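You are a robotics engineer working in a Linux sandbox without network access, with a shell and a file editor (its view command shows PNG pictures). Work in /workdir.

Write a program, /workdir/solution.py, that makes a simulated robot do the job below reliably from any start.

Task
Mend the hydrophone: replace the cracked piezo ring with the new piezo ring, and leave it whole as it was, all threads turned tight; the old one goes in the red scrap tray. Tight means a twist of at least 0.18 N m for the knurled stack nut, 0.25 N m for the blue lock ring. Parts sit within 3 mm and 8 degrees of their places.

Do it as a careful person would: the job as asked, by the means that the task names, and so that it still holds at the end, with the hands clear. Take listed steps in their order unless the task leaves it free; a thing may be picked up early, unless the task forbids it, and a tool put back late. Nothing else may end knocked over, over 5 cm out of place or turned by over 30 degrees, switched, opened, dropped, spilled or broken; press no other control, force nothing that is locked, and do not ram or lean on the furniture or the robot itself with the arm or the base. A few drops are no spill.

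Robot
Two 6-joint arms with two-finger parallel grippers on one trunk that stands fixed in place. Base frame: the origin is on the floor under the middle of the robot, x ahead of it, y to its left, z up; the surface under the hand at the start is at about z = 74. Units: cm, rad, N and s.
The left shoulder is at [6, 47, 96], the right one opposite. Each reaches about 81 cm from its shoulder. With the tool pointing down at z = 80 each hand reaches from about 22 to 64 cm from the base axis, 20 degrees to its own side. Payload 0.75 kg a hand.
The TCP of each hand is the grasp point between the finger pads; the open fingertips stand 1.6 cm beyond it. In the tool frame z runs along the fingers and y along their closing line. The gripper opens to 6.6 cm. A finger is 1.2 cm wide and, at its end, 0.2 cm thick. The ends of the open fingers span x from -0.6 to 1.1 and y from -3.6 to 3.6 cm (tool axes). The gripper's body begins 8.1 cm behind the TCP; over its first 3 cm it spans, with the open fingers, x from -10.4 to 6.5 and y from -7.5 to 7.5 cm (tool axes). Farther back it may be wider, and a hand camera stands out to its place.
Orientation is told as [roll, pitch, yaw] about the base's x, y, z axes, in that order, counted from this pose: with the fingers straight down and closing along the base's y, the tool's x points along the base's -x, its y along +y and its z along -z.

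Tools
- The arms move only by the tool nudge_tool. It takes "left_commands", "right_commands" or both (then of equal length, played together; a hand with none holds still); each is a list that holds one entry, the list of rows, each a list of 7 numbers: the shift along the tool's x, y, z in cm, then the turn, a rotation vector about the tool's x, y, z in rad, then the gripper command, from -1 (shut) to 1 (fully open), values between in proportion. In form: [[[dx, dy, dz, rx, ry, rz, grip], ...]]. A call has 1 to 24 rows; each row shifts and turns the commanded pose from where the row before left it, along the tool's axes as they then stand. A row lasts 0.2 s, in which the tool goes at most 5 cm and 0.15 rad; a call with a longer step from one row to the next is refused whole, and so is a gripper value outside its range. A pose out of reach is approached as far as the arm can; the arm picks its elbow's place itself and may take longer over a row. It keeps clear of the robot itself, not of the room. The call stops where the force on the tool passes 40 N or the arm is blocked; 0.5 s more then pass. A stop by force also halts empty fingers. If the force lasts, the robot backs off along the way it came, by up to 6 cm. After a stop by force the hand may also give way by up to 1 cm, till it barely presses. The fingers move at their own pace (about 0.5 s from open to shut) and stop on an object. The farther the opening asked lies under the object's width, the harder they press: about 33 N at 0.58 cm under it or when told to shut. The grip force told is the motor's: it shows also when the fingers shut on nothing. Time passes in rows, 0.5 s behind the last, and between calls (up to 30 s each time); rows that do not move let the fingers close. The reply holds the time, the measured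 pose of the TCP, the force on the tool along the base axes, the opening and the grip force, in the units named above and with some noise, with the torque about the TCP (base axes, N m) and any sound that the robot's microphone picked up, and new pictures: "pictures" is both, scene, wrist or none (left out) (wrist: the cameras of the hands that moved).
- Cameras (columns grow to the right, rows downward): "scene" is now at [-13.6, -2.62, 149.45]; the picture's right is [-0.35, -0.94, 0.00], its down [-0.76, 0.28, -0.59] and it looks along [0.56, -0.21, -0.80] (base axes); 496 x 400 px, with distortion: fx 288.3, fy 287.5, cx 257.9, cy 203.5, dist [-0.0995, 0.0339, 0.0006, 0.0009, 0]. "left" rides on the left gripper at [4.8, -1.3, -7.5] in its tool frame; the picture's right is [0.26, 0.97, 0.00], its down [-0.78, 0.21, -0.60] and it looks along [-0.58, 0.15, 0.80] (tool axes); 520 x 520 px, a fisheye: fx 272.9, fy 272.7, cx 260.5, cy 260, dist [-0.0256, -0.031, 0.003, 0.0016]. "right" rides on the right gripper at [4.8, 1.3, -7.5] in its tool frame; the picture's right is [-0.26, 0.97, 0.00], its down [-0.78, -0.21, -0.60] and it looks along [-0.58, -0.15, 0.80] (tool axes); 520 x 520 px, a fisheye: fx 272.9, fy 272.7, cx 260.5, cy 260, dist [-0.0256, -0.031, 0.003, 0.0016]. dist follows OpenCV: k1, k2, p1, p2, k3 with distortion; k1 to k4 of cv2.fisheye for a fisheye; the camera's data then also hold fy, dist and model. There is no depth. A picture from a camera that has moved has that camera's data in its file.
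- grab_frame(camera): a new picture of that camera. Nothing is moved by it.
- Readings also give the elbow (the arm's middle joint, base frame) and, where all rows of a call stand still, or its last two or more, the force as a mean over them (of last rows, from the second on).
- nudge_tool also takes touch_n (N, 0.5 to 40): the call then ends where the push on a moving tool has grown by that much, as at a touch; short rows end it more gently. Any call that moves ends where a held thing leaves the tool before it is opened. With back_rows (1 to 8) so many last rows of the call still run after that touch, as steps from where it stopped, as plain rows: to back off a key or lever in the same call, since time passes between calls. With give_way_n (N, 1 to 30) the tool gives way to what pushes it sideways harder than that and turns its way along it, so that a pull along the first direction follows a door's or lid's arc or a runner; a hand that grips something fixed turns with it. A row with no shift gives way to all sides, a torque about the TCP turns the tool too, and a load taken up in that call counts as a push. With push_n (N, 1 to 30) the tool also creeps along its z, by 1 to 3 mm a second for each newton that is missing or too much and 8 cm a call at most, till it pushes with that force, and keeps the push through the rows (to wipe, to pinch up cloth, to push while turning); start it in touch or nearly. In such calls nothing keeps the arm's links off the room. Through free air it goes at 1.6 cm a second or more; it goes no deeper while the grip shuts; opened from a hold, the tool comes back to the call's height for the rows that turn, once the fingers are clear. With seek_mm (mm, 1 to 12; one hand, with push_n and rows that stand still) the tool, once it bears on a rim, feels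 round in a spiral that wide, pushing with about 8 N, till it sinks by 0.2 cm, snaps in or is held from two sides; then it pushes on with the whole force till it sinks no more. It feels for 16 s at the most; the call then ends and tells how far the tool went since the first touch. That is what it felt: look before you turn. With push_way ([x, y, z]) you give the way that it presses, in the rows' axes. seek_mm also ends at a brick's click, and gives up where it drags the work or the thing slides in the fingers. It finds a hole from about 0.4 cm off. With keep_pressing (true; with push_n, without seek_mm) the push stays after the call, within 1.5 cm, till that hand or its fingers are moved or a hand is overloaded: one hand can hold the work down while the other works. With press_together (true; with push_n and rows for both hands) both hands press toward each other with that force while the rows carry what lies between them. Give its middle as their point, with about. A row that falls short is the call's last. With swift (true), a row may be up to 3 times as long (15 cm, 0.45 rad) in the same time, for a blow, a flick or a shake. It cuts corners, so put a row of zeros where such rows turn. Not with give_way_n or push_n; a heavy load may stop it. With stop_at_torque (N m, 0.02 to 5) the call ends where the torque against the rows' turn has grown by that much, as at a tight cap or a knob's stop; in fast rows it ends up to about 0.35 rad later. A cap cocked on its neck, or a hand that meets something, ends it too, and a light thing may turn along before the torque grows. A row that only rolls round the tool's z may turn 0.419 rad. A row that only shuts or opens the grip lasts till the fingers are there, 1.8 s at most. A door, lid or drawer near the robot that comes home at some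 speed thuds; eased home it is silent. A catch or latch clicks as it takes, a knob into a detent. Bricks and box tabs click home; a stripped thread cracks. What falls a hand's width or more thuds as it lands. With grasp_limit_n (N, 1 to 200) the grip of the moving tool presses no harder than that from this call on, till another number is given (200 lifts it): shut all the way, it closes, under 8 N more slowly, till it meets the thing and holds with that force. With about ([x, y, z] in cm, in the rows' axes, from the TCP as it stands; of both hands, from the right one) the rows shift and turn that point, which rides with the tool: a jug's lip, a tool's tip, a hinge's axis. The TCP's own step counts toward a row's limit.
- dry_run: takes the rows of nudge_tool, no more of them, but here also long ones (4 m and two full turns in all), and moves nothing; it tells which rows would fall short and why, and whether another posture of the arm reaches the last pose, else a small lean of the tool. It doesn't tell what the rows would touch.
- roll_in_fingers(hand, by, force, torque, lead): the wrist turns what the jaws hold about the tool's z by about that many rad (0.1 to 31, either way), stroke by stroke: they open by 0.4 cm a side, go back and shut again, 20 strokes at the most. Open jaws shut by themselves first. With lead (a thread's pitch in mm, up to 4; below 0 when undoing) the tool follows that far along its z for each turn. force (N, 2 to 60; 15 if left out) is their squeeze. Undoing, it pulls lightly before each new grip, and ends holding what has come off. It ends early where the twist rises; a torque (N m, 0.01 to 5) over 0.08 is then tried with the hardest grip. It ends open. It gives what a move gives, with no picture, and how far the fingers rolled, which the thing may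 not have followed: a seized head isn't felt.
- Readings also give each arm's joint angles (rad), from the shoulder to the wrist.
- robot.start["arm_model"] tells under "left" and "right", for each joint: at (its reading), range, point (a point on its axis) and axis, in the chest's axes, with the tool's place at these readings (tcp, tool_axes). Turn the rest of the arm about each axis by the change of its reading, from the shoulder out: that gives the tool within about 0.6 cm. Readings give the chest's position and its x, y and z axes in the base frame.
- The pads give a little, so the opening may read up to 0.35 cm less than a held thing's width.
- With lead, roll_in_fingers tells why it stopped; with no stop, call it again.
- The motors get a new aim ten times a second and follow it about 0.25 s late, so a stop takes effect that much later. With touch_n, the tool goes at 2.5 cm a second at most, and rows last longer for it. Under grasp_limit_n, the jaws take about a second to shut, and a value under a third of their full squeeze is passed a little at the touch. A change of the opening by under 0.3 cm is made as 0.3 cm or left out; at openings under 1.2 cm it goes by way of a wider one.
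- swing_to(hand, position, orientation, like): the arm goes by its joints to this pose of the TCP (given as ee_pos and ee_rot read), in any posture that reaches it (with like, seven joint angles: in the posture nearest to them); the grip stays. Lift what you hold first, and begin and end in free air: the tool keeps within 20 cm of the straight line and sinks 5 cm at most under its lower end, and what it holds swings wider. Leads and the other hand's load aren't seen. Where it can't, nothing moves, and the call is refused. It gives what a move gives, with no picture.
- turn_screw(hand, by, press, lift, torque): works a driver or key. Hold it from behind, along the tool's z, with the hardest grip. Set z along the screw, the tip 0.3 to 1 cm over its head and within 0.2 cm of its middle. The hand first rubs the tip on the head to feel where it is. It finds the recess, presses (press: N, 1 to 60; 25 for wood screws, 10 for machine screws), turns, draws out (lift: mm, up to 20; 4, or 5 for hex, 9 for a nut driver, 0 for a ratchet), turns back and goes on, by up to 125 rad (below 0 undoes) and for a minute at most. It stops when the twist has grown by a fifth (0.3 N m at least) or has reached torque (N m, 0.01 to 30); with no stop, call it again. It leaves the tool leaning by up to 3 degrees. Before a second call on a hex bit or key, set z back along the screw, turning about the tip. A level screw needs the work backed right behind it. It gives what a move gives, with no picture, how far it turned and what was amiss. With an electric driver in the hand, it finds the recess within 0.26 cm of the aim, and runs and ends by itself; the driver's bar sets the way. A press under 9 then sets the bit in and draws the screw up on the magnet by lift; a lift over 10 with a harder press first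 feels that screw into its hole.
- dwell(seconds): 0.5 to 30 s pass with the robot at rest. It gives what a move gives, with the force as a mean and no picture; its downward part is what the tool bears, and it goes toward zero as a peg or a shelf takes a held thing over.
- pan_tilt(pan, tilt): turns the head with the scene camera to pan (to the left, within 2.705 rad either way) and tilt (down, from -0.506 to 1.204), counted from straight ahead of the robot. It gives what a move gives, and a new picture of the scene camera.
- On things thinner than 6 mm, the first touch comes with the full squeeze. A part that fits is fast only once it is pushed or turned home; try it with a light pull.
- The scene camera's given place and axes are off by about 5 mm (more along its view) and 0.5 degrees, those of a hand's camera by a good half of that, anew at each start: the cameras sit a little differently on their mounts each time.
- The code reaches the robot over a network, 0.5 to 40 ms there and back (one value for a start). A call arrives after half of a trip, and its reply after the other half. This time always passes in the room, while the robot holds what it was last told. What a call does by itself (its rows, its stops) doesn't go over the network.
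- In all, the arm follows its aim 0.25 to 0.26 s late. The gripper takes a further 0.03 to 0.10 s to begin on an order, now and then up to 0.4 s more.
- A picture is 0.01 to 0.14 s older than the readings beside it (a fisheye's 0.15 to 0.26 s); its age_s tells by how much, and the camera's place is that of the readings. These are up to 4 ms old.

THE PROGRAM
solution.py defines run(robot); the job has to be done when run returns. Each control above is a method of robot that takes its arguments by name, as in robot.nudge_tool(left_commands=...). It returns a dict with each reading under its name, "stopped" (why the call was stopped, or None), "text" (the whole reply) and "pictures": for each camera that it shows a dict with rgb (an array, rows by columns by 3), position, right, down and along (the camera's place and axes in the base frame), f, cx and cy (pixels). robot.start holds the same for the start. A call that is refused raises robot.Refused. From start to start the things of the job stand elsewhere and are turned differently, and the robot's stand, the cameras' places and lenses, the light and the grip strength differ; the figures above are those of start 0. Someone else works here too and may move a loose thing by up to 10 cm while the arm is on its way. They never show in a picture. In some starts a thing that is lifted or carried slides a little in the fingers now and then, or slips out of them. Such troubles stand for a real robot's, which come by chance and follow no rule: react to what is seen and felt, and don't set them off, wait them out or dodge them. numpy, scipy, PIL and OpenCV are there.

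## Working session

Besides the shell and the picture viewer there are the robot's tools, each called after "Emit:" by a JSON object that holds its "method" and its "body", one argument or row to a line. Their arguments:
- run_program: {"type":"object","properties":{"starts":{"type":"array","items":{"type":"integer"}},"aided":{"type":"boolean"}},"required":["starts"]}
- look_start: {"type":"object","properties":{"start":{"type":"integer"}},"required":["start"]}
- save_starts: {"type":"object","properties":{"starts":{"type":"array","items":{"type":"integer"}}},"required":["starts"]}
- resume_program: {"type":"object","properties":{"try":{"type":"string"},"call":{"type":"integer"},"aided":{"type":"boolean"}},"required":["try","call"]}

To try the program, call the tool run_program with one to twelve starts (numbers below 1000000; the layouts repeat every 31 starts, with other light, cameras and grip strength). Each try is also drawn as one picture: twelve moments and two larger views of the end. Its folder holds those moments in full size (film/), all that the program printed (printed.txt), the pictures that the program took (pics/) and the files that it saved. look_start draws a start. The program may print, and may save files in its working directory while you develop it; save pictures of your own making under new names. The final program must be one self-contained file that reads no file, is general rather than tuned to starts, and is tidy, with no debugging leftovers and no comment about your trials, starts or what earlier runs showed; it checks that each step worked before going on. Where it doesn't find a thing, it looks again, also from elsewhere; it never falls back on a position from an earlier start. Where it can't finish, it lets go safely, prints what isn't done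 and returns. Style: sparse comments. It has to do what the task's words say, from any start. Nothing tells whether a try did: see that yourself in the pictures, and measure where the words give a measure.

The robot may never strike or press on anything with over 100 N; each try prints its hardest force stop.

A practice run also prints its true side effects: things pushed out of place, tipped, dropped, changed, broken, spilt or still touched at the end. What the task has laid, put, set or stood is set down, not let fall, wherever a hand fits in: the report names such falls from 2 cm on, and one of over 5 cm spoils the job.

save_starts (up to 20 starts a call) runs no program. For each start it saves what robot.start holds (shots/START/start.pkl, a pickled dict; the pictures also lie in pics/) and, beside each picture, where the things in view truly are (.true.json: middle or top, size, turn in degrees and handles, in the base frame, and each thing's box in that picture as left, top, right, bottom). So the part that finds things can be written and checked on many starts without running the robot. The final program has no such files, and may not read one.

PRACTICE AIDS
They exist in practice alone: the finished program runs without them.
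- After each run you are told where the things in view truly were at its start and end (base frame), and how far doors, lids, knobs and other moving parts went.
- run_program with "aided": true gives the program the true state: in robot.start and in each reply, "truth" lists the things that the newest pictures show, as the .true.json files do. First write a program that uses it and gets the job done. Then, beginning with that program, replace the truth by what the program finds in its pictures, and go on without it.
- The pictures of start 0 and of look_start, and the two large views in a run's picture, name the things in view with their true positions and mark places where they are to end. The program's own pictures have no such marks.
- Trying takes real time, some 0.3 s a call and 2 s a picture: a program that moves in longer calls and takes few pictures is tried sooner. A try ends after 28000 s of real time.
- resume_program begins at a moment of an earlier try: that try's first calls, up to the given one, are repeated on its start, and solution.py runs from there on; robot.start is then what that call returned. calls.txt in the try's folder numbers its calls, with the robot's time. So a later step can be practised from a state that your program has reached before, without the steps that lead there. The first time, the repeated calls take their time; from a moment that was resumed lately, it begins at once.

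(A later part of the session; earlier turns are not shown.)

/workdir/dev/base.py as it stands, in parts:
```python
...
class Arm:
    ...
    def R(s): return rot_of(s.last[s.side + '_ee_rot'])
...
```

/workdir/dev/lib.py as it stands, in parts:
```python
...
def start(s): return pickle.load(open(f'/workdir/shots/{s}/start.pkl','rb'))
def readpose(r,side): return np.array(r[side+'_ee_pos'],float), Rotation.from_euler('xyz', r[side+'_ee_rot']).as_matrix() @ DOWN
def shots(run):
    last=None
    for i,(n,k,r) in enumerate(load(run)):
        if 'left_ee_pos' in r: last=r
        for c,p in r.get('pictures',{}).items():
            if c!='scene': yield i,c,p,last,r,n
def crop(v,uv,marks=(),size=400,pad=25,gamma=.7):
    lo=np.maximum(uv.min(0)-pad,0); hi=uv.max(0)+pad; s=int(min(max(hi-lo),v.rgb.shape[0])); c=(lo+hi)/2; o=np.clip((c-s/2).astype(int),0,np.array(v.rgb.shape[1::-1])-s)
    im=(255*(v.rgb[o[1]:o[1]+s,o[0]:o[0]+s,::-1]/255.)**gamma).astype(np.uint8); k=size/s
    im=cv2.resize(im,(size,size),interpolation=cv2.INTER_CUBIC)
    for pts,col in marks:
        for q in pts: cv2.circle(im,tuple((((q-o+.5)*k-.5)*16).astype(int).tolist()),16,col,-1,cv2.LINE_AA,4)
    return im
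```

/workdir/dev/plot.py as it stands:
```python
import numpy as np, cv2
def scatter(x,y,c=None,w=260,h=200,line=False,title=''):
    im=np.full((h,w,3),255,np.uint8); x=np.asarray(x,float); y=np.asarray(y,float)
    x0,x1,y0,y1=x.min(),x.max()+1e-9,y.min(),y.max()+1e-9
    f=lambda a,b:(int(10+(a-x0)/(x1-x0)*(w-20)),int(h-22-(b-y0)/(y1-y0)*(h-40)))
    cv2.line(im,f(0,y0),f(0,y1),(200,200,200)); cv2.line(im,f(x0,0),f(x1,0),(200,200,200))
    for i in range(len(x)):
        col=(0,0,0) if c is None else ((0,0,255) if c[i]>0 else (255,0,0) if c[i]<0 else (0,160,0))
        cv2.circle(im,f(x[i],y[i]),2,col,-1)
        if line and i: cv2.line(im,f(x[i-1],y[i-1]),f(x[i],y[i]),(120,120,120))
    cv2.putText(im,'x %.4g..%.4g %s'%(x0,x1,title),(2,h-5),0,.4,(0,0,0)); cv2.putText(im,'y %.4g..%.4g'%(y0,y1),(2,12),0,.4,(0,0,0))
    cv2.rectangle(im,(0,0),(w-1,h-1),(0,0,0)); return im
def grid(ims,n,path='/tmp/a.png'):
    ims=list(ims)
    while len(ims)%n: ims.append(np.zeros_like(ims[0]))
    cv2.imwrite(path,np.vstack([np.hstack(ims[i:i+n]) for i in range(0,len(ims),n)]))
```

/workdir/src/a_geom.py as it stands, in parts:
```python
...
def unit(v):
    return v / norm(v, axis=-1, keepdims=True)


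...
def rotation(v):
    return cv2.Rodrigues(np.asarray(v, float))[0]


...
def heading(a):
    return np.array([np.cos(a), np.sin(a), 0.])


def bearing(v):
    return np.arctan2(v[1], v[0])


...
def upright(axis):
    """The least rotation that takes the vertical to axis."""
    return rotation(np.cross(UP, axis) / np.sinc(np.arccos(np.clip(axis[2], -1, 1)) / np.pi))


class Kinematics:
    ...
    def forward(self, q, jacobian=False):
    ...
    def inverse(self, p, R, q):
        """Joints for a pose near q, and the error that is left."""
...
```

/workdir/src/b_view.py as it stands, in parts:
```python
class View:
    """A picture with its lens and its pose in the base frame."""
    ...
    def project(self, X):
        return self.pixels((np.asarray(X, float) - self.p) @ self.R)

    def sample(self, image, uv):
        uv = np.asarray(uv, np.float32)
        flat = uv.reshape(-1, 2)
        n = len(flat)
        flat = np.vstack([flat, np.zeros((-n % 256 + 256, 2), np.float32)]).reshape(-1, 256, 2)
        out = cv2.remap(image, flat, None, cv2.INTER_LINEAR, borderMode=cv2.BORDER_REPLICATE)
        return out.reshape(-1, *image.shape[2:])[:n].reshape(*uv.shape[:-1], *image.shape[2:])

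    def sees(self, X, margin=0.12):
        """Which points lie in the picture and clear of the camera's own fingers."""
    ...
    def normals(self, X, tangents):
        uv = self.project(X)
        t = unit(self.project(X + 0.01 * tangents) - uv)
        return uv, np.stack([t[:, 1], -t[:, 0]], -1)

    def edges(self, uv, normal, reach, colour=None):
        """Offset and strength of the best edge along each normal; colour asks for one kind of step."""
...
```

```bash
cd /workdir; cat > src/c_shape.py <<'E'
# A turned shape, heights from its foot: solids and sides as (radius, bottom, top), rims as (radius, height).
Shape = namedtuple('Shape', 'solids rims sides top')
Fit = namedtuple('Fit', 'foot axis score')

FINGER_HULL = [(1.05, 0, TIP), (-0.1, 0, TIP), (1.05, 0.25, TIP), (2.6, 0, -4.4), (2.6, 1.8, -4.4),
               (-1.5, 0, -6.5), (-1.5, 2.5, -6.5)]
FINGER_HULL += [(3.5, 0.1, -5.2), (3.5, 3.5, -5.2), (3.0, 0.1, -6.8), (3.0, 3.5, -6.8)]


def outline(shape, foot, axis, view):
    """Points and tangents of the edges that the view can see, in the shape's own frame."""
    Q = upright(axis)
    eye = (view.p - foot) @ Q
    points, tangents = [], []
    for r, z in shape.rims:
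        a = np.linspace(0, 2 * np.pi, int(14 + 18 * r), endpoint=False)
        points.append(np.c_[r * np.cos(a), r * np.sin(a), np.full(len(a), z)])
        tangents.append(np.c_[-np.sin(a), np.cos(a), 0 * a])
    for r, z0, z1 in shape.sides:
        if gap(eye, (0, 0)) > 1.1 * r:
            z = np.linspace(z0, z1, int(4 + 3 * (z1 - z0)))[1:-1]
            for s in (-1, 1):
                a = bearing(eye) + s * np.arccos(r / gap(eye, (0, 0)))
                points.append(r * heading(a) + z[:, None] * UP)
                tangents.append(np.tile(s * UP, (len(z), 1)))
    points, tangents = np.vstack(points), np.vstack(tangents)
    seen = view.sees(points @ Q.T + foot)
    ray = eye - points
    rise = np.where(np.abs(ray[:, 2]) < 1e-6, 1e-6, ray[:, 2])
    nearest = -(points[:, :2] * ray[:, :2]).sum(1) / ((ray[:, :2] ** 2).sum(1) + 1e-9)
    for r, z0, z1 in shape.solids:
        ends = (np.array([[z0 + 0.02], [z1 - 0.02]]) - points[:, 2]) / rise
        enter, leave = np.maximum(ends.min(0), 0), np.minimum(ends.max(0), 1)
        closest = points[:, :2] + np.clip(nearest, enter, leave)[:, None] * ray[:, :2]
        seen &= (leave <= enter) | (norm(closest, axis=1) > r - 0.01)
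    return points[seen], tangents[seen]


def edge_scores(view, candidates, normal, blur):
    """For each candidate set of points, how well it lies on edges of the right direction."""
    smooth = cv2.GaussianBlur(view.image, (0, 0), blur)
    gx, gy = cv2.Sobel(smooth, cv2.CV_32F, 1, 0, scale=0.125), cv2.Sobel(smooth, cv2.CV_32F, 0, 1, scale=0.125)
    J = view.sample(np.dstack([(gx * gx).sum(2), (gx * gy).sum(2), (gy * gy).sum(2)]), view.project(candidates))
    nx, ny = normal.T
    across = np.maximum(J[..., 0] * nx * nx + 2 * J[..., 1] * nx * ny + J[..., 2] * ny * ny, 0)
    total = J[..., 0] + J[..., 2] + 1e-6
    return ((across / total) ** 4 * np.sqrt(total) / (np.sqrt(total) + 8 / blur)).mean(-1)


def search(view, shape, foot, axis, side, rise=0., tilt=0.):
    """The best pose on a grid: shifted by up to side and rise, then tilted about its top."""
    points, tangents = outline(shape, foot, axis, view)
    if len(points) < 12:
        return foot, axis
    Q = upright(axis)
    top = foot + shape.top * axis
    X = points @ Q.T + foot
    normal = view.normals(X, tangents @ Q.T)[1]
    high = points[:, 2] > shape.top - 2 if tilt else np.ones(len(X), bool)
    pixel = norm(top - view.p) / view.f[0]
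    step = max(1.4 * pixel, side / 24)
    span = np.arange(-np.ceil(side / step), np.ceil(side / step) + 1) * step
    ray = (top - view.p) / max(view.p[2] - top[2], 0.3 * norm(top - view.p))
    shifts = np.array([[x, y, 0] + z * ray for z in np.linspace(-rise, rise, 1 + 2 * int(np.ceil(rise / 0.4)))
                       for x in span for y in span])
    pick = np.flatnonzero(high)[::1 + high.sum() // 90]
    if len(pick):
        score = edge_scores(view, X[pick] + shifts[:, None], normal[pick], 0.6 * step / pixel)
        top = top + shifts[np.argmax(score - 0.04 * (norm(shifts[:, :2], axis=1) / side) ** 2)]
    if tilt:
        span = np.linspace(-tilt, tilt, 21)
        axes = unit(np.array([axis + [x, y, 0] for x in span for y in span]))
        X = np.array([(points - shape.top * UP) @ upright(a).T + top for a in axes])
        axis = axes[np.argmax(edge_scores(view, X, normal, 1.0))]
    return top - shape.top * axis, axis


def refine(view, shape, foot, axis, spread, tilt):
    """Pull a pose onto the edges; spread (x, y, z) and tilt say how far it may be off."""
    middle = foot + shape.top * axis
    sigma = np.r_[spread, tilt, tilt] + 1e-5
    x, score = np.zeros(5), 0.

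    def pose(x):
        a = unit(axis + [x[3], x[4], 0])
        return middle + x[:3] - shape.top * a, a

    for reach in (3.5, 2.5, 2, 1.5):
        f, a = pose(x)
        points, tangents = outline(shape, f, a, view)
        if len(points) < 12:
            return Fit(f, a, 0.)
        Q = upright(a)
        uv, normal = view.normals(points @ Q.T + f, tangents @ Q.T)
        offset, strength = view.edges(uv, normal, reach)
        moved = [pose(x + d) for d in 1e-4 * np.eye(5)]
        J = np.array([((view.project(points @ upright(a).T + f) - uv) * normal).sum(1) for f, a in moved]).T / 1e-4
        step = np.zeros(5)
        for _ in range(5):
            w = strength ** 2 / (strength ** 2 + 60) / (1 + ((J @ step - offset) / (0.3 * reach)) ** 2)
            step = np.linalg.solve(J.T * w @ J + np.diag(sigma ** -2), J.T @ (w * offset) - x / sigma ** 2)
        x = x + step
        score = np.mean((np.abs(J @ step - offset) < 0.8) & (strength > 5))
    return Fit(*pose(x), score)


def ring_shape(radius, height, hole=0.3):
    return Shape([(radius, 0, height)], [(radius, height), (radius, 0), (hole, height)], [(radius, 0, height)], height)


WHOLE = Shape([(2.6, 0, 4.2), (2.85, 4.2, 5.6), (1.85, 5.6, 11.8), (2.15, 10.9, 12.6)],
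              [(2.15, 12.6), (1.95, 12.6), (2.85, 5.6), (2.85, 4.2)], [(2.15, 10.9, 12.6), (2.85, 4.2, 5.6)], 12.6)


E
cat >> dev/lib.py <<'E'
MOUNT0={'right':(np.array([4.82,1.26,-7.41]),rotation([-0.448,-0.583,1.759])),'left':(np.array([4.8,-1.3,-7.37]),rotation([-0.544,-0.419,1.265]))}
OFF1={'left':rad([-1.0, 0.233, 0.096, 2.776, -0.297, -2.022]),'right':rad([0.065, 0.422, -0.251, 0.06, -0.443, 0.433])}
def joints(K,r,side): return K.inverse(*readpose(r,side),np.array(r[side+'_joint angles'])[K.used])[0]
def posed(K,pic,r,side,off,m=np.zeros(6)):
    v=View(pic); v.q=joints(K,r,side); P,R=K.forward(v.q+off); v.p=P+R@(MOUNT0[side][0]+m[:3]); v.R=R@MOUNT0[side][1]@rotation(m[3:]); v.hand=(P,R,r[side+'_grip_width']); return v
def truths(r): return {t['name']:t for t in r.get('truth',[]) if 'centre' in t}
def draw(v,shape,f,size=400,text='',pad=14):
    P,T=outline(shape,f.foot,f.axis,v); uv=v.project(P@upright(f.axis).T+f.foot) if len(P) else v.project(f.foot)[None]
    im=crop(v,uv,[(uv,(0,0,255))],size,pad); cv2.putText(im,text+' %.2f'%f.score,(2,14),0,.5,(0,0,0),3); cv2.putText(im,text+' %.2f'%f.score,(2,14),0,.5,(0,255,255)); return im
E
cd dev; cat > an11.py <<'E'
from lib import *
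import time
S=start(1); ims=[]
for i,c,p,last,r,n in list(shots('004_start1'))[:24:2]:
    K=Kinematics(S,c); v=posed(K,p,last,c,OFF1[c]); t=time.time()
    f,a=search(v,WHOLE,np.array([44.7,-7,74]),UP,1.2,0.8,0.08); F=refine(v,WHOLE,f,a,[1,1,1],.1); print(i,c,F,round(time.time()-t,2)); ims.append(draw(v,WHOLE,F,400,str(i)))
grid(ims,4)
E
python3 an11.py
```

```text
0 right Fit(foot=array([46.205, -6.804, 73.751]), axis=array([-0.115,  0.024,  0.993]), score=np.float64(0.6666666666666666)) 0.1
3 right Fit(foot=array([45.092, -6.818, 73.642]), axis=array([0.002, 0.007, 1.   ]), score=np.float64(0.8874172185430463)) 0.15
13 right Fit(foot=array([45.077, -6.795, 73.222]), axis=array([0.016, 0.027, 1.   ]), score=np.float64(0.7971014492753623)) 0.13
23 right Fit(foot=array([44.7, -7. , 74. ]), axis=array([0., 0., 1.]), score=0.0) 0.0
33 right Fit(foot=array([44.972, -6.93 , 73.432]), axis=array([0.017, 0.006, 1.   ]), score=np.float64(0.8309178743961353)) 0.14
43 right Fit(foot=array([44.957, -6.879, 73.453]), axis=array([0.017, 0.013, 1.   ]), score=np.float64(0.8300970873786407)) 0.14
53 right Fit(foot=array([45.15 , -6.914, 73.163]), axis=array([0.016, 0.003, 1.   ]), score=np.float64(0.8617021276595744)) 0.13
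63 right Fit(foot=array([44.634, -6.802, 73.809]), axis=array([ 0.001, -0.006,  1.   ]), score=np.float64(0.8611111111111112)) 0.07
73 right Fit(foot=array([44.905, -6.877, 73.403]), axis=array([0.012, 0.008, 1.   ]), score=np.float64(0.9215686274509803)) 0.14
83 right Fit(foot=array([44.912, -7.013, 73.527]), axis=array([0.011, 0.012, 1.   ]), score=np.float64(0.8669950738916257)) 0.18
93 right Fit(foot=array([44.846, -6.997, 73.375]), axis=array([0.009, 0.009, 1.   ]), score=np.float64(0.8994974874371859)) 0.16
103 right Fit(foot=array([44.985, -6.934, 73.607]), axis=array([-0.002,  0.019,  1.   ]), score=np.float64(0.8009708737864077)) 0.14
```

View /tmp/a.png

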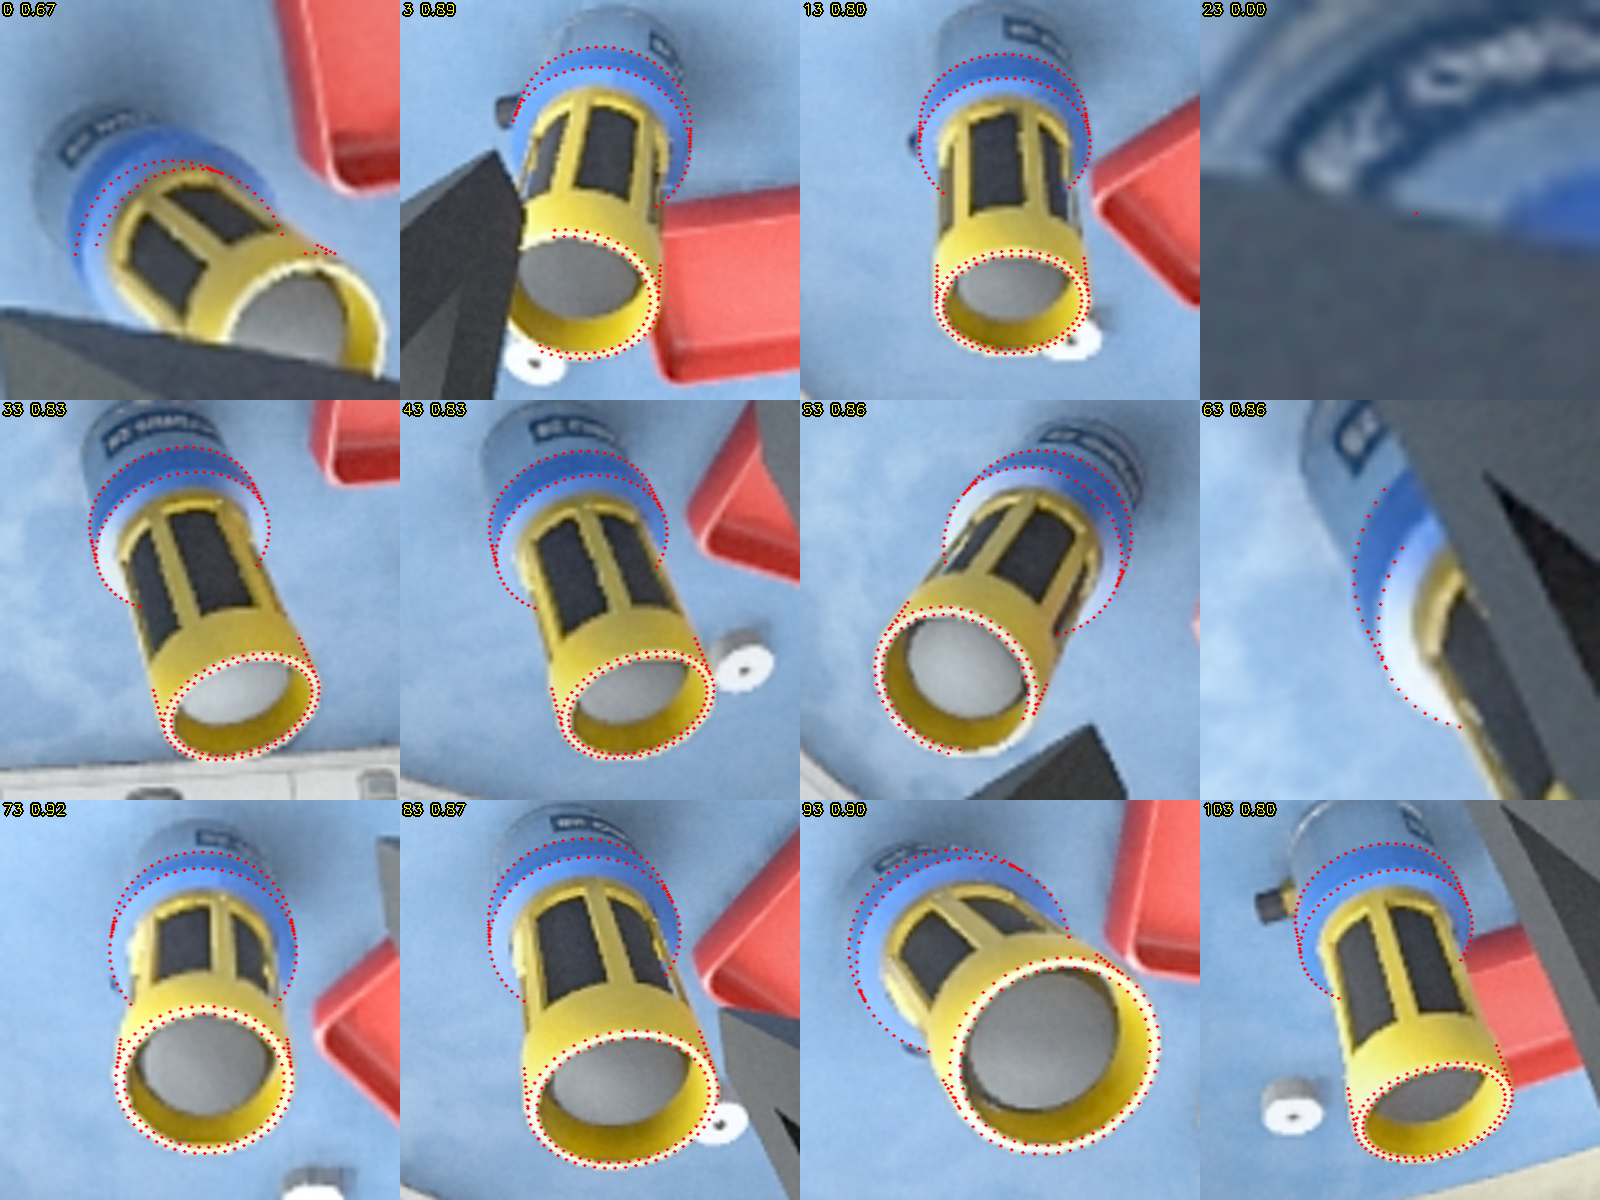

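```bash
cd /workdir; ls; ls src dev runs; wc -l src/*.py dev/*.py
```

```text
dev
pics
runs
shots
solution.py
src
start0
dev:
an1.py
an10.py
an11.py
an2.py
an3.py
an4.py
an5.py
an6.py
an7.py
an8.py
an9.py
ba.py
base.py
d.sh
e1.py
e10.py
e11.py
e12.py
e13.py
e14.py
e15.py
e16.py
e17.py
e18.py
e2.py
e3.py
e4.py
e5.py
e6.py
e7.py
e8.py
e9.py
hack.py
lg.py
lib.py
pics.py
plot.py

runs:
002_start1
003_start1
004_start1
004_start4
006_start1
007_start1
008_start1
009_start1
010_start1
011_start1
012_start1
013_start1
014_start1
015_start1
016_start1
017_start1
018_start1
019_start1
020_start1
021_start1
022_start1
022_start4
023_start1

src:
a_geom.py
b_view.py
c_shape.py
  111 src/a_geom.py
   83 src/b_view.py
  114 src/c_shape.py
   28 dev/an1.py
   45 dev/an10.py
    7 dev/an11.py
   10 dev/an2.py
   38 dev/an3.py
   19 dev/an4.py
   37 dev/an5.py
   24 dev/an6.py
   23 dev/an7.py
   18 dev/an8.py
    7 dev/an9.py
   80 dev/ba.py
  112 dev/base.py
   19 dev/e1.py
   14 dev/e10.py
   12 dev/e11.py
   17 dev/e12.py
   13 dev/e13.py
   15 dev/e14.py
   13 dev/e15.py
   18 dev/e16.py
   15 dev/e17.py
   37 dev/e18.py
   21 dev/e2.py
   12 dev/e3.py
   10 dev/e4.py
   12 dev/e5.py
   19 dev/e6.py
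   19 dev/e7.py
   12 dev/e8.py
   10 dev/e9.py
   61 dev/hack.py
   11 dev/lg.py
   30 dev/lib.py
   15 dev/pics.py
   16 dev/plot.py
 1177 total
```

```bash
cd /workdir; cat src/a_geom.py src/b_view.py src/c_shape.py
```

```text
"""Replace the cracked piezo ring of the hydrophone. Lengths in cm, angles in rad."""
from collections import namedtuple

import cv2
import numpy as np
from scipy.optimize import least_squares
from scipy.spatial.transform import Rotation

TABLE = 74.0
TIP = 1.6
UP = np.array([0., 0., 1.])
DOWN = np.diag([-1., 1., -1.])
norm = np.linalg.norm
rad = np.radians


class Trouble(Exception):
    """A step could not be finished."""


def unit(v):
    return v / norm(v, axis=-1, keepdims=True)


def wrap(a):
    return (a + np.pi) % (2 * np.pi) - np.pi


def rotation(v):
    return cv2.Rodrigues(np.asarray(v, float))[0]


def rotvec(R):
    return Rotation.from_matrix(R).as_rotvec()


def heading(a):
    return np.array([np.cos(a), np.sin(a), 0.])


def bearing(v):
    return np.arctan2(v[1], v[0])


def at(xy, z):
    return np.array([xy[0], xy[1], z], float)


def gap(a, b):
    return np.hypot(a[0] - b[0], a[1] - b[1])


def tool(yaw, lean=0.):
    """Fingers down, leaning forward along yaw; the camera trails and the bracket leads."""
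    return rotation(yaw * UP) @ rotation([0, -lean, 0]) @ DOWN


def flipped(yaw, lean):
    """As tool(), rolled by half a turn: the camera is on top."""
    return tool(yaw, lean) @ np.diag([-1., -1., 1.])


def upright(axis):
    """The least rotation that takes the vertical to axis."""
    return rotation(np.cross(UP, axis) / np.sinc(np.arccos(np.clip(axis[2], -1, 1)) / np.pi))


class Kinematics:
    def __init__(self, start, side):
        model = start['arm_model'][side]
        self.used = [i for i, a in enumerate(model['axis']) if norm(a) > 0.5]
        axes, origin = np.array(start['chest axes'], float).T, np.array(start['chest position'], float)
        self.zero = np.array(model['at'])[self.used]
        self.range = np.array(model['range'])[self.used]
        self.points = np.array(model['point'])[self.used] @ axes.T + origin
        self.axes = unit(np.array(model['axis'])[self.used] @ axes.T)
        self.tcp = axes @ np.array(model['tcp']) + origin
        self.frame = Rotation.from_matrix(axes @ np.array(model['tool_axes']).T).as_matrix()
        self.shoulder = self.points[1]

    def forward(self, q, jacobian=False):
        R, t, axes, points = np.eye(3), np.zeros(3), [], []
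        for axis, point, angle in zip(self.axes, self.points, q - self.zero):
            axes.append(R @ axis)
            points.append(R @ point + t)
            Q = rotation(axis * angle)
            t, R = R @ (point - Q @ point) + t, R @ Q
        p = R @ self.tcp + t
        if not jacobian:
            return p, R @ self.frame
        axes = np.array(axes)
        return p, R @ self.frame, np.vstack([np.cross(axes, p - np.array(points)).T, axes.T])

    def inverse(self, p, R, q):
        """Joints for a pose near q, and the error that is left."""
        weight = np.array([1, 1, 1, 30, 30, 30.])
        q = np.array(q, float)
        for _ in range(40):
            p0, R0, J = self.forward(q, True)
            e = np.r_[p - p0, rotvec(R @ R0.T)] * weight
            if norm(e) < 1e-3:
                break
            J = J * weight[:, None]
            step = np.linalg.solve(J.T @ J + 0.05 * np.eye(6), J.T @ e)
            q = q + step * min(1, 0.3 / np.abs(step).max())
        return q, norm(e)

    def room(self, q):
        return min((q - self.range[:, 0]).min(), (self.range[:, 1] - q).min())


class View:
    """A picture with its lens and its pose in the base frame."""

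    def __init__(self, picture):
        self.rgb = picture['rgb']
        self.image = cv2.GaussianBlur(self.rgb.astype(np.float32), (0, 0), 0.7)
        self.p = np.array(picture['position'], float)
        axes = np.array([picture['right'], picture['down'], picture['along']], float).T
        self.R = Rotation.from_matrix(axes).as_matrix()
        self.f = np.array([picture['f'], picture.get('fy', picture['f'])])
        self.c = np.array([picture['cx'], picture['cy']])
        self.k = np.array(picture['dist'], float)
        self.fisheye = picture.get('model') == 'fisheye'
        self.hand = None

    def pixels(self, X):
        k = self.k
        if self.fisheye:
            r = np.hypot(X[..., 0], X[..., 1]) + 1e-12
            t = np.arctan2(r, X[..., 2])
            s = np.minimum(t * t, 1.5)
            d = t * (1 + s * (k[0] + s * (k[1] + s * (k[2] + s * k[3]))))
            return X[..., :2] * (d / r)[..., None] * self.f + self.c
        depth = np.maximum(X[..., 2], 1e-3)
        x, y = X[..., 0] / depth, X[..., 1] / depth
        s = np.minimum(x * x + y * y, 2.)
        g = 1 + s * (k[0] + s * (k[1] + s * k[4]))
        return np.stack([x * g + 2 * k[2] * x * y + k[3] * (s + 2 * x * x),
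                         y * g + k[2] * (s + 2 * y * y) + 2 * k[3] * x * y], -1) * self.f + self.c

    def project(self, X):
        return self.pixels((np.asarray(X, float) - self.p) @ self.R)

    def sample(self, image, uv):
        uv = np.asarray(uv, np.float32)
        flat = uv.reshape(-1, 2)
        n = len(flat)
        flat = np.vstack([flat, np.zeros((-n % 256 + 256, 2), np.float32)]).reshape(-1, 256, 2)
        out = cv2.remap(image, flat, None, cv2.INTER_LINEAR, borderMode=cv2.BORDER_REPLICATE)
        return out.reshape(-1, *image.shape[2:])[:n].reshape(*uv.shape[:-1], *image.shape[2:])

    def sees(self, X, margin=0.12):
        """Which points lie in the picture and clear of the camera's own fingers."""
        uv = self.project(X)
        size = np.array(self.rgb.shape[1::-1])
        seen = ((uv > 3) & (uv < size - 4)).all(-1)
        if self.fisheye:
            seen &= norm(uv - self.c, axis=-1) < 0.52 * size[0]
        if self.hand is None:
            return seen
        p, R, width = self.hand
        eye, local = (self.p - p) @ R, (X - p) @ R
        for side in (-1, 1):
            corners = np.array([[x + margin * sx, side * (width / 2 + y + margin * sy), z + margin]
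                                for x, y, z in FINGER_HULL for sx in (-1, 1) for sy in (-1, 1)])
            mask = np.zeros(self.rgb.shape[:2], np.uint8)
            cv2.fillConvexPoly(mask, cv2.convexHull(self.project(corners @ R.T + p).astype(np.int32)), 1)
            beyond = np.maximum(side * local[..., 1], side * eye[1]) > width / 2 - margin
            seen &= ~(beyond & (self.sample(mask, uv) > 0))
        return seen

    def normals(self, X, tangents):
        uv = self.project(X)
        t = unit(self.project(X + 0.01 * tangents) - uv)
        return uv, np.stack([t[:, 1], -t[:, 0]], -1)

    def edges(self, uv, normal, reach, colour=None):
        """Offset and strength of the best edge along each normal; colour asks for one kind of step."""
        t = np.arange(-reach - 1, reach + 1.01, 0.5)
        line = uv[:, None] + t[None, :, None] * normal[:, None]
        along = np.stack([-normal[:, 1], normal[:, 0]], -1)[:, None]
        profile = sum(self.sample(self.image, line + s * along) for s in (-1, 0, 1)) / 3
        step = profile[:, 2:] - profile[:, :-2]
        g = norm(step, axis=-1) if colour is None else step @ colour
        t = t[2:-2]
        a, b, c = g[:, :-2], g[:, 1:-1], g[:, 2:]
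        merit = np.where((b >= a) & (b >= c) & (b > 0), np.sqrt(np.abs(b)) / (1 + (t / reach) ** 2), 0)
        i, k = np.arange(len(uv)), merit.argmax(1)
        a, b, c = a[i, k], b[i, k], c[i, k]
        fine = np.clip(0.5 * (a - c) / np.minimum(a - 2 * b + c, -1e-6), -1, 1)
        return t[k] + 0.5 * fine, np.where(merit[i, k] > 0, b, 0)


# A turned shape, heights from its foot: solids and sides as (radius, bottom, top), rims as (radius, height).
Shape = namedtuple('Shape', 'solids rims sides top')
Fit = namedtuple('Fit', 'foot axis score')

FINGER_HULL = [(1.05, 0, TIP), (-0.1, 0, TIP), (1.05, 0.25, TIP), (2.6, 0, -4.4), (2.6, 1.8, -4.4),
               (-1.5, 0, -6.5), (-1.5, 2.5, -6.5)]
FINGER_HULL += [(3.5, 0.1, -5.2), (3.5, 3.5, -5.2), (3.0, 0.1, -6.8), (3.0, 3.5, -6.8)]


def outline(shape, foot, axis, view):
    """Points and tangents of the edges that the view can see, in the shape's own frame."""
    Q = upright(axis)
    eye = (view.p - foot) @ Q
    points, tangents = [], []
    for r, z in shape.rims:
        a = np.linspace(0, 2 * np.pi, int(14 + 18 * r), endpoint=False)
        points.append(np.c_[r * np.cos(a), r * np.sin(a), np.full(len(a), z)])
        tangents.append(np.c_[-np.sin(a), np.cos(a), 0 * a])
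    for r, z0, z1 in shape.sides:
        if gap(eye, (0, 0)) > 1.1 * r:
            z = np.linspace(z0, z1, int(4 + 3 * (z1 - z0)))[1:-1]
            for s in (-1, 1):
                a = bearing(eye) + s * np.arccos(r / gap(eye, (0, 0)))
                points.append(r * heading(a) + z[:, None] * UP)
                tangents.append(np.tile(s * UP, (len(z), 1)))
    points, tangents = np.vstack(points), np.vstack(tangents)
    seen = view.sees(points @ Q.T + foot)
    ray = eye - points
    rise = np.where(np.abs(ray[:, 2]) < 1e-6, 1e-6, ray[:, 2])
    nearest = -(points[:, :2] * ray[:, :2]).sum(1) / ((ray[:, :2] ** 2).sum(1) + 1e-9)
    for r, z0, z1 in shape.solids:
        ends = (np.array([[z0 + 0.02], [z1 - 0.02]]) - points[:, 2]) / rise
        enter, leave = np.maximum(ends.min(0), 0), np.minimum(ends.max(0), 1)
        closest = points[:, :2] + np.clip(nearest, enter, leave)[:, None] * ray[:, :2]
        seen &= (leave <= enter) | (norm(closest, axis=1) > r - 0.01)
    return points[seen], tangents[seen]


def edge_scores(view, candidates, normal, blur):
    """For each candidate set of points, how well it lies on edges of the right direction."""
    smooth = cv2.GaussianBlur(view.image, (0, 0), blur)
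    gx, gy = cv2.Sobel(smooth, cv2.CV_32F, 1, 0, scale=0.125), cv2.Sobel(smooth, cv2.CV_32F, 0, 1, scale=0.125)
    J = view.sample(np.dstack([(gx * gx).sum(2), (gx * gy).sum(2), (gy * gy).sum(2)]), view.project(candidates))
    nx, ny = normal.T
    across = np.maximum(J[..., 0] * nx * nx + 2 * J[..., 1] * nx * ny + J[..., 2] * ny * ny, 0)
    total = J[..., 0] + J[..., 2] + 1e-6
    return ((across / total) ** 4 * np.sqrt(total) / (np.sqrt(total) + 8 / blur)).mean(-1)


def search(view, shape, foot, axis, side, rise=0., tilt=0.):
    """The best pose on a grid: shifted by up to side and rise, then tilted about its top."""
    points, tangents = outline(shape, foot, axis, view)
    if len(points) < 12:
        return foot, axis
    Q = upright(axis)
    top = foot + shape.top * axis
    X = points @ Q.T + foot
    normal = view.normals(X, tangents @ Q.T)[1]
    high = points[:, 2] > shape.top - 2 if tilt else np.ones(len(X), bool)
    pixel = norm(top - view.p) / view.f[0]
    step = max(1.4 * pixel, side / 24)
    span = np.arange(-np.ceil(side / step), np.ceil(side / step) + 1) * step
    ray = (top - view.p) / max(view.p[2] - top[2], 0.3 * norm(top - view.p))
    shifts = np.array([[x, y, 0] + z * ray for z in np.linspace(-rise, rise, 1 + 2 * int(np.ceil(rise / 0.4)))
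                       for x in span for y in span])
    pick = np.flatnonzero(high)[::1 + high.sum() // 90]
    if len(pick):
        score = edge_scores(view, X[pick] + shifts[:, None], normal[pick], 0.6 * step / pixel)
        top = top + shifts[np.argmax(score - 0.04 * (norm(shifts[:, :2], axis=1) / side) ** 2)]
    if tilt:
        span = np.linspace(-tilt, tilt, 21)
        axes = unit(np.array([axis + [x, y, 0] for x in span for y in span]))
        X = np.array([(points - shape.top * UP) @ upright(a).T + top for a in axes])
        axis = axes[np.argmax(edge_scores(view, X, normal, 1.0))]
    return top - shape.top * axis, axis


def refine(view, shape, foot, axis, spread, tilt):
    """Pull a pose onto the edges; spread (x, y, z) and tilt say how far it may be off."""
    middle = foot + shape.top * axis
    sigma = np.r_[spread, tilt, tilt] + 1e-5
    x, score = np.zeros(5), 0.

    def pose(x):
        a = unit(axis + [x[3], x[4], 0])
        return middle + x[:3] - shape.top * a, a

    for reach in (3.5, 2.5, 2, 1.5):
        f, a = pose(x)
        points, tangents = outline(shape, f, a, view)
        if len(points) < 12:
            return Fit(f, a, 0.)
        Q = upright(a)
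        uv, normal = view.normals(points @ Q.T + f, tangents @ Q.T)
        offset, strength = view.edges(uv, normal, reach)
        moved = [pose(x + d) for d in 1e-4 * np.eye(5)]
        J = np.array([((view.project(points @ upright(a).T + f) - uv) * normal).sum(1) for f, a in moved]).T / 1e-4
        step = np.zeros(5)
        for _ in range(5):
            w = strength ** 2 / (strength ** 2 + 60) / (1 + ((J @ step - offset) / (0.3 * reach)) ** 2)
            step = np.linalg.solve(J.T * w @ J + np.diag(sigma ** -2), J.T @ (w * offset) - x / sigma ** 2)
        x = x + step
        score = np.mean((np.abs(J @ step - offset) < 0.8) & (strength > 5))
    return Fit(*pose(x), score)


def ring_shape(radius, height, hole=0.3):
    return Shape([(radius, 0, height)], [(radius, height), (radius, 0), (hole, height)], [(radius, 0, height)], height)


WHOLE = Shape([(2.6, 0, 4.2), (2.85, 4.2, 5.6), (1.85, 5.6, 11.8), (2.15, 10.9, 12.6)],
              [(2.15, 12.6), (1.95, 12.6), (2.85, 5.6), (2.85, 4.2)], [(2.15, 10.9, 12.6), (2.85, 4.2, 5.6)], 12.6)
```

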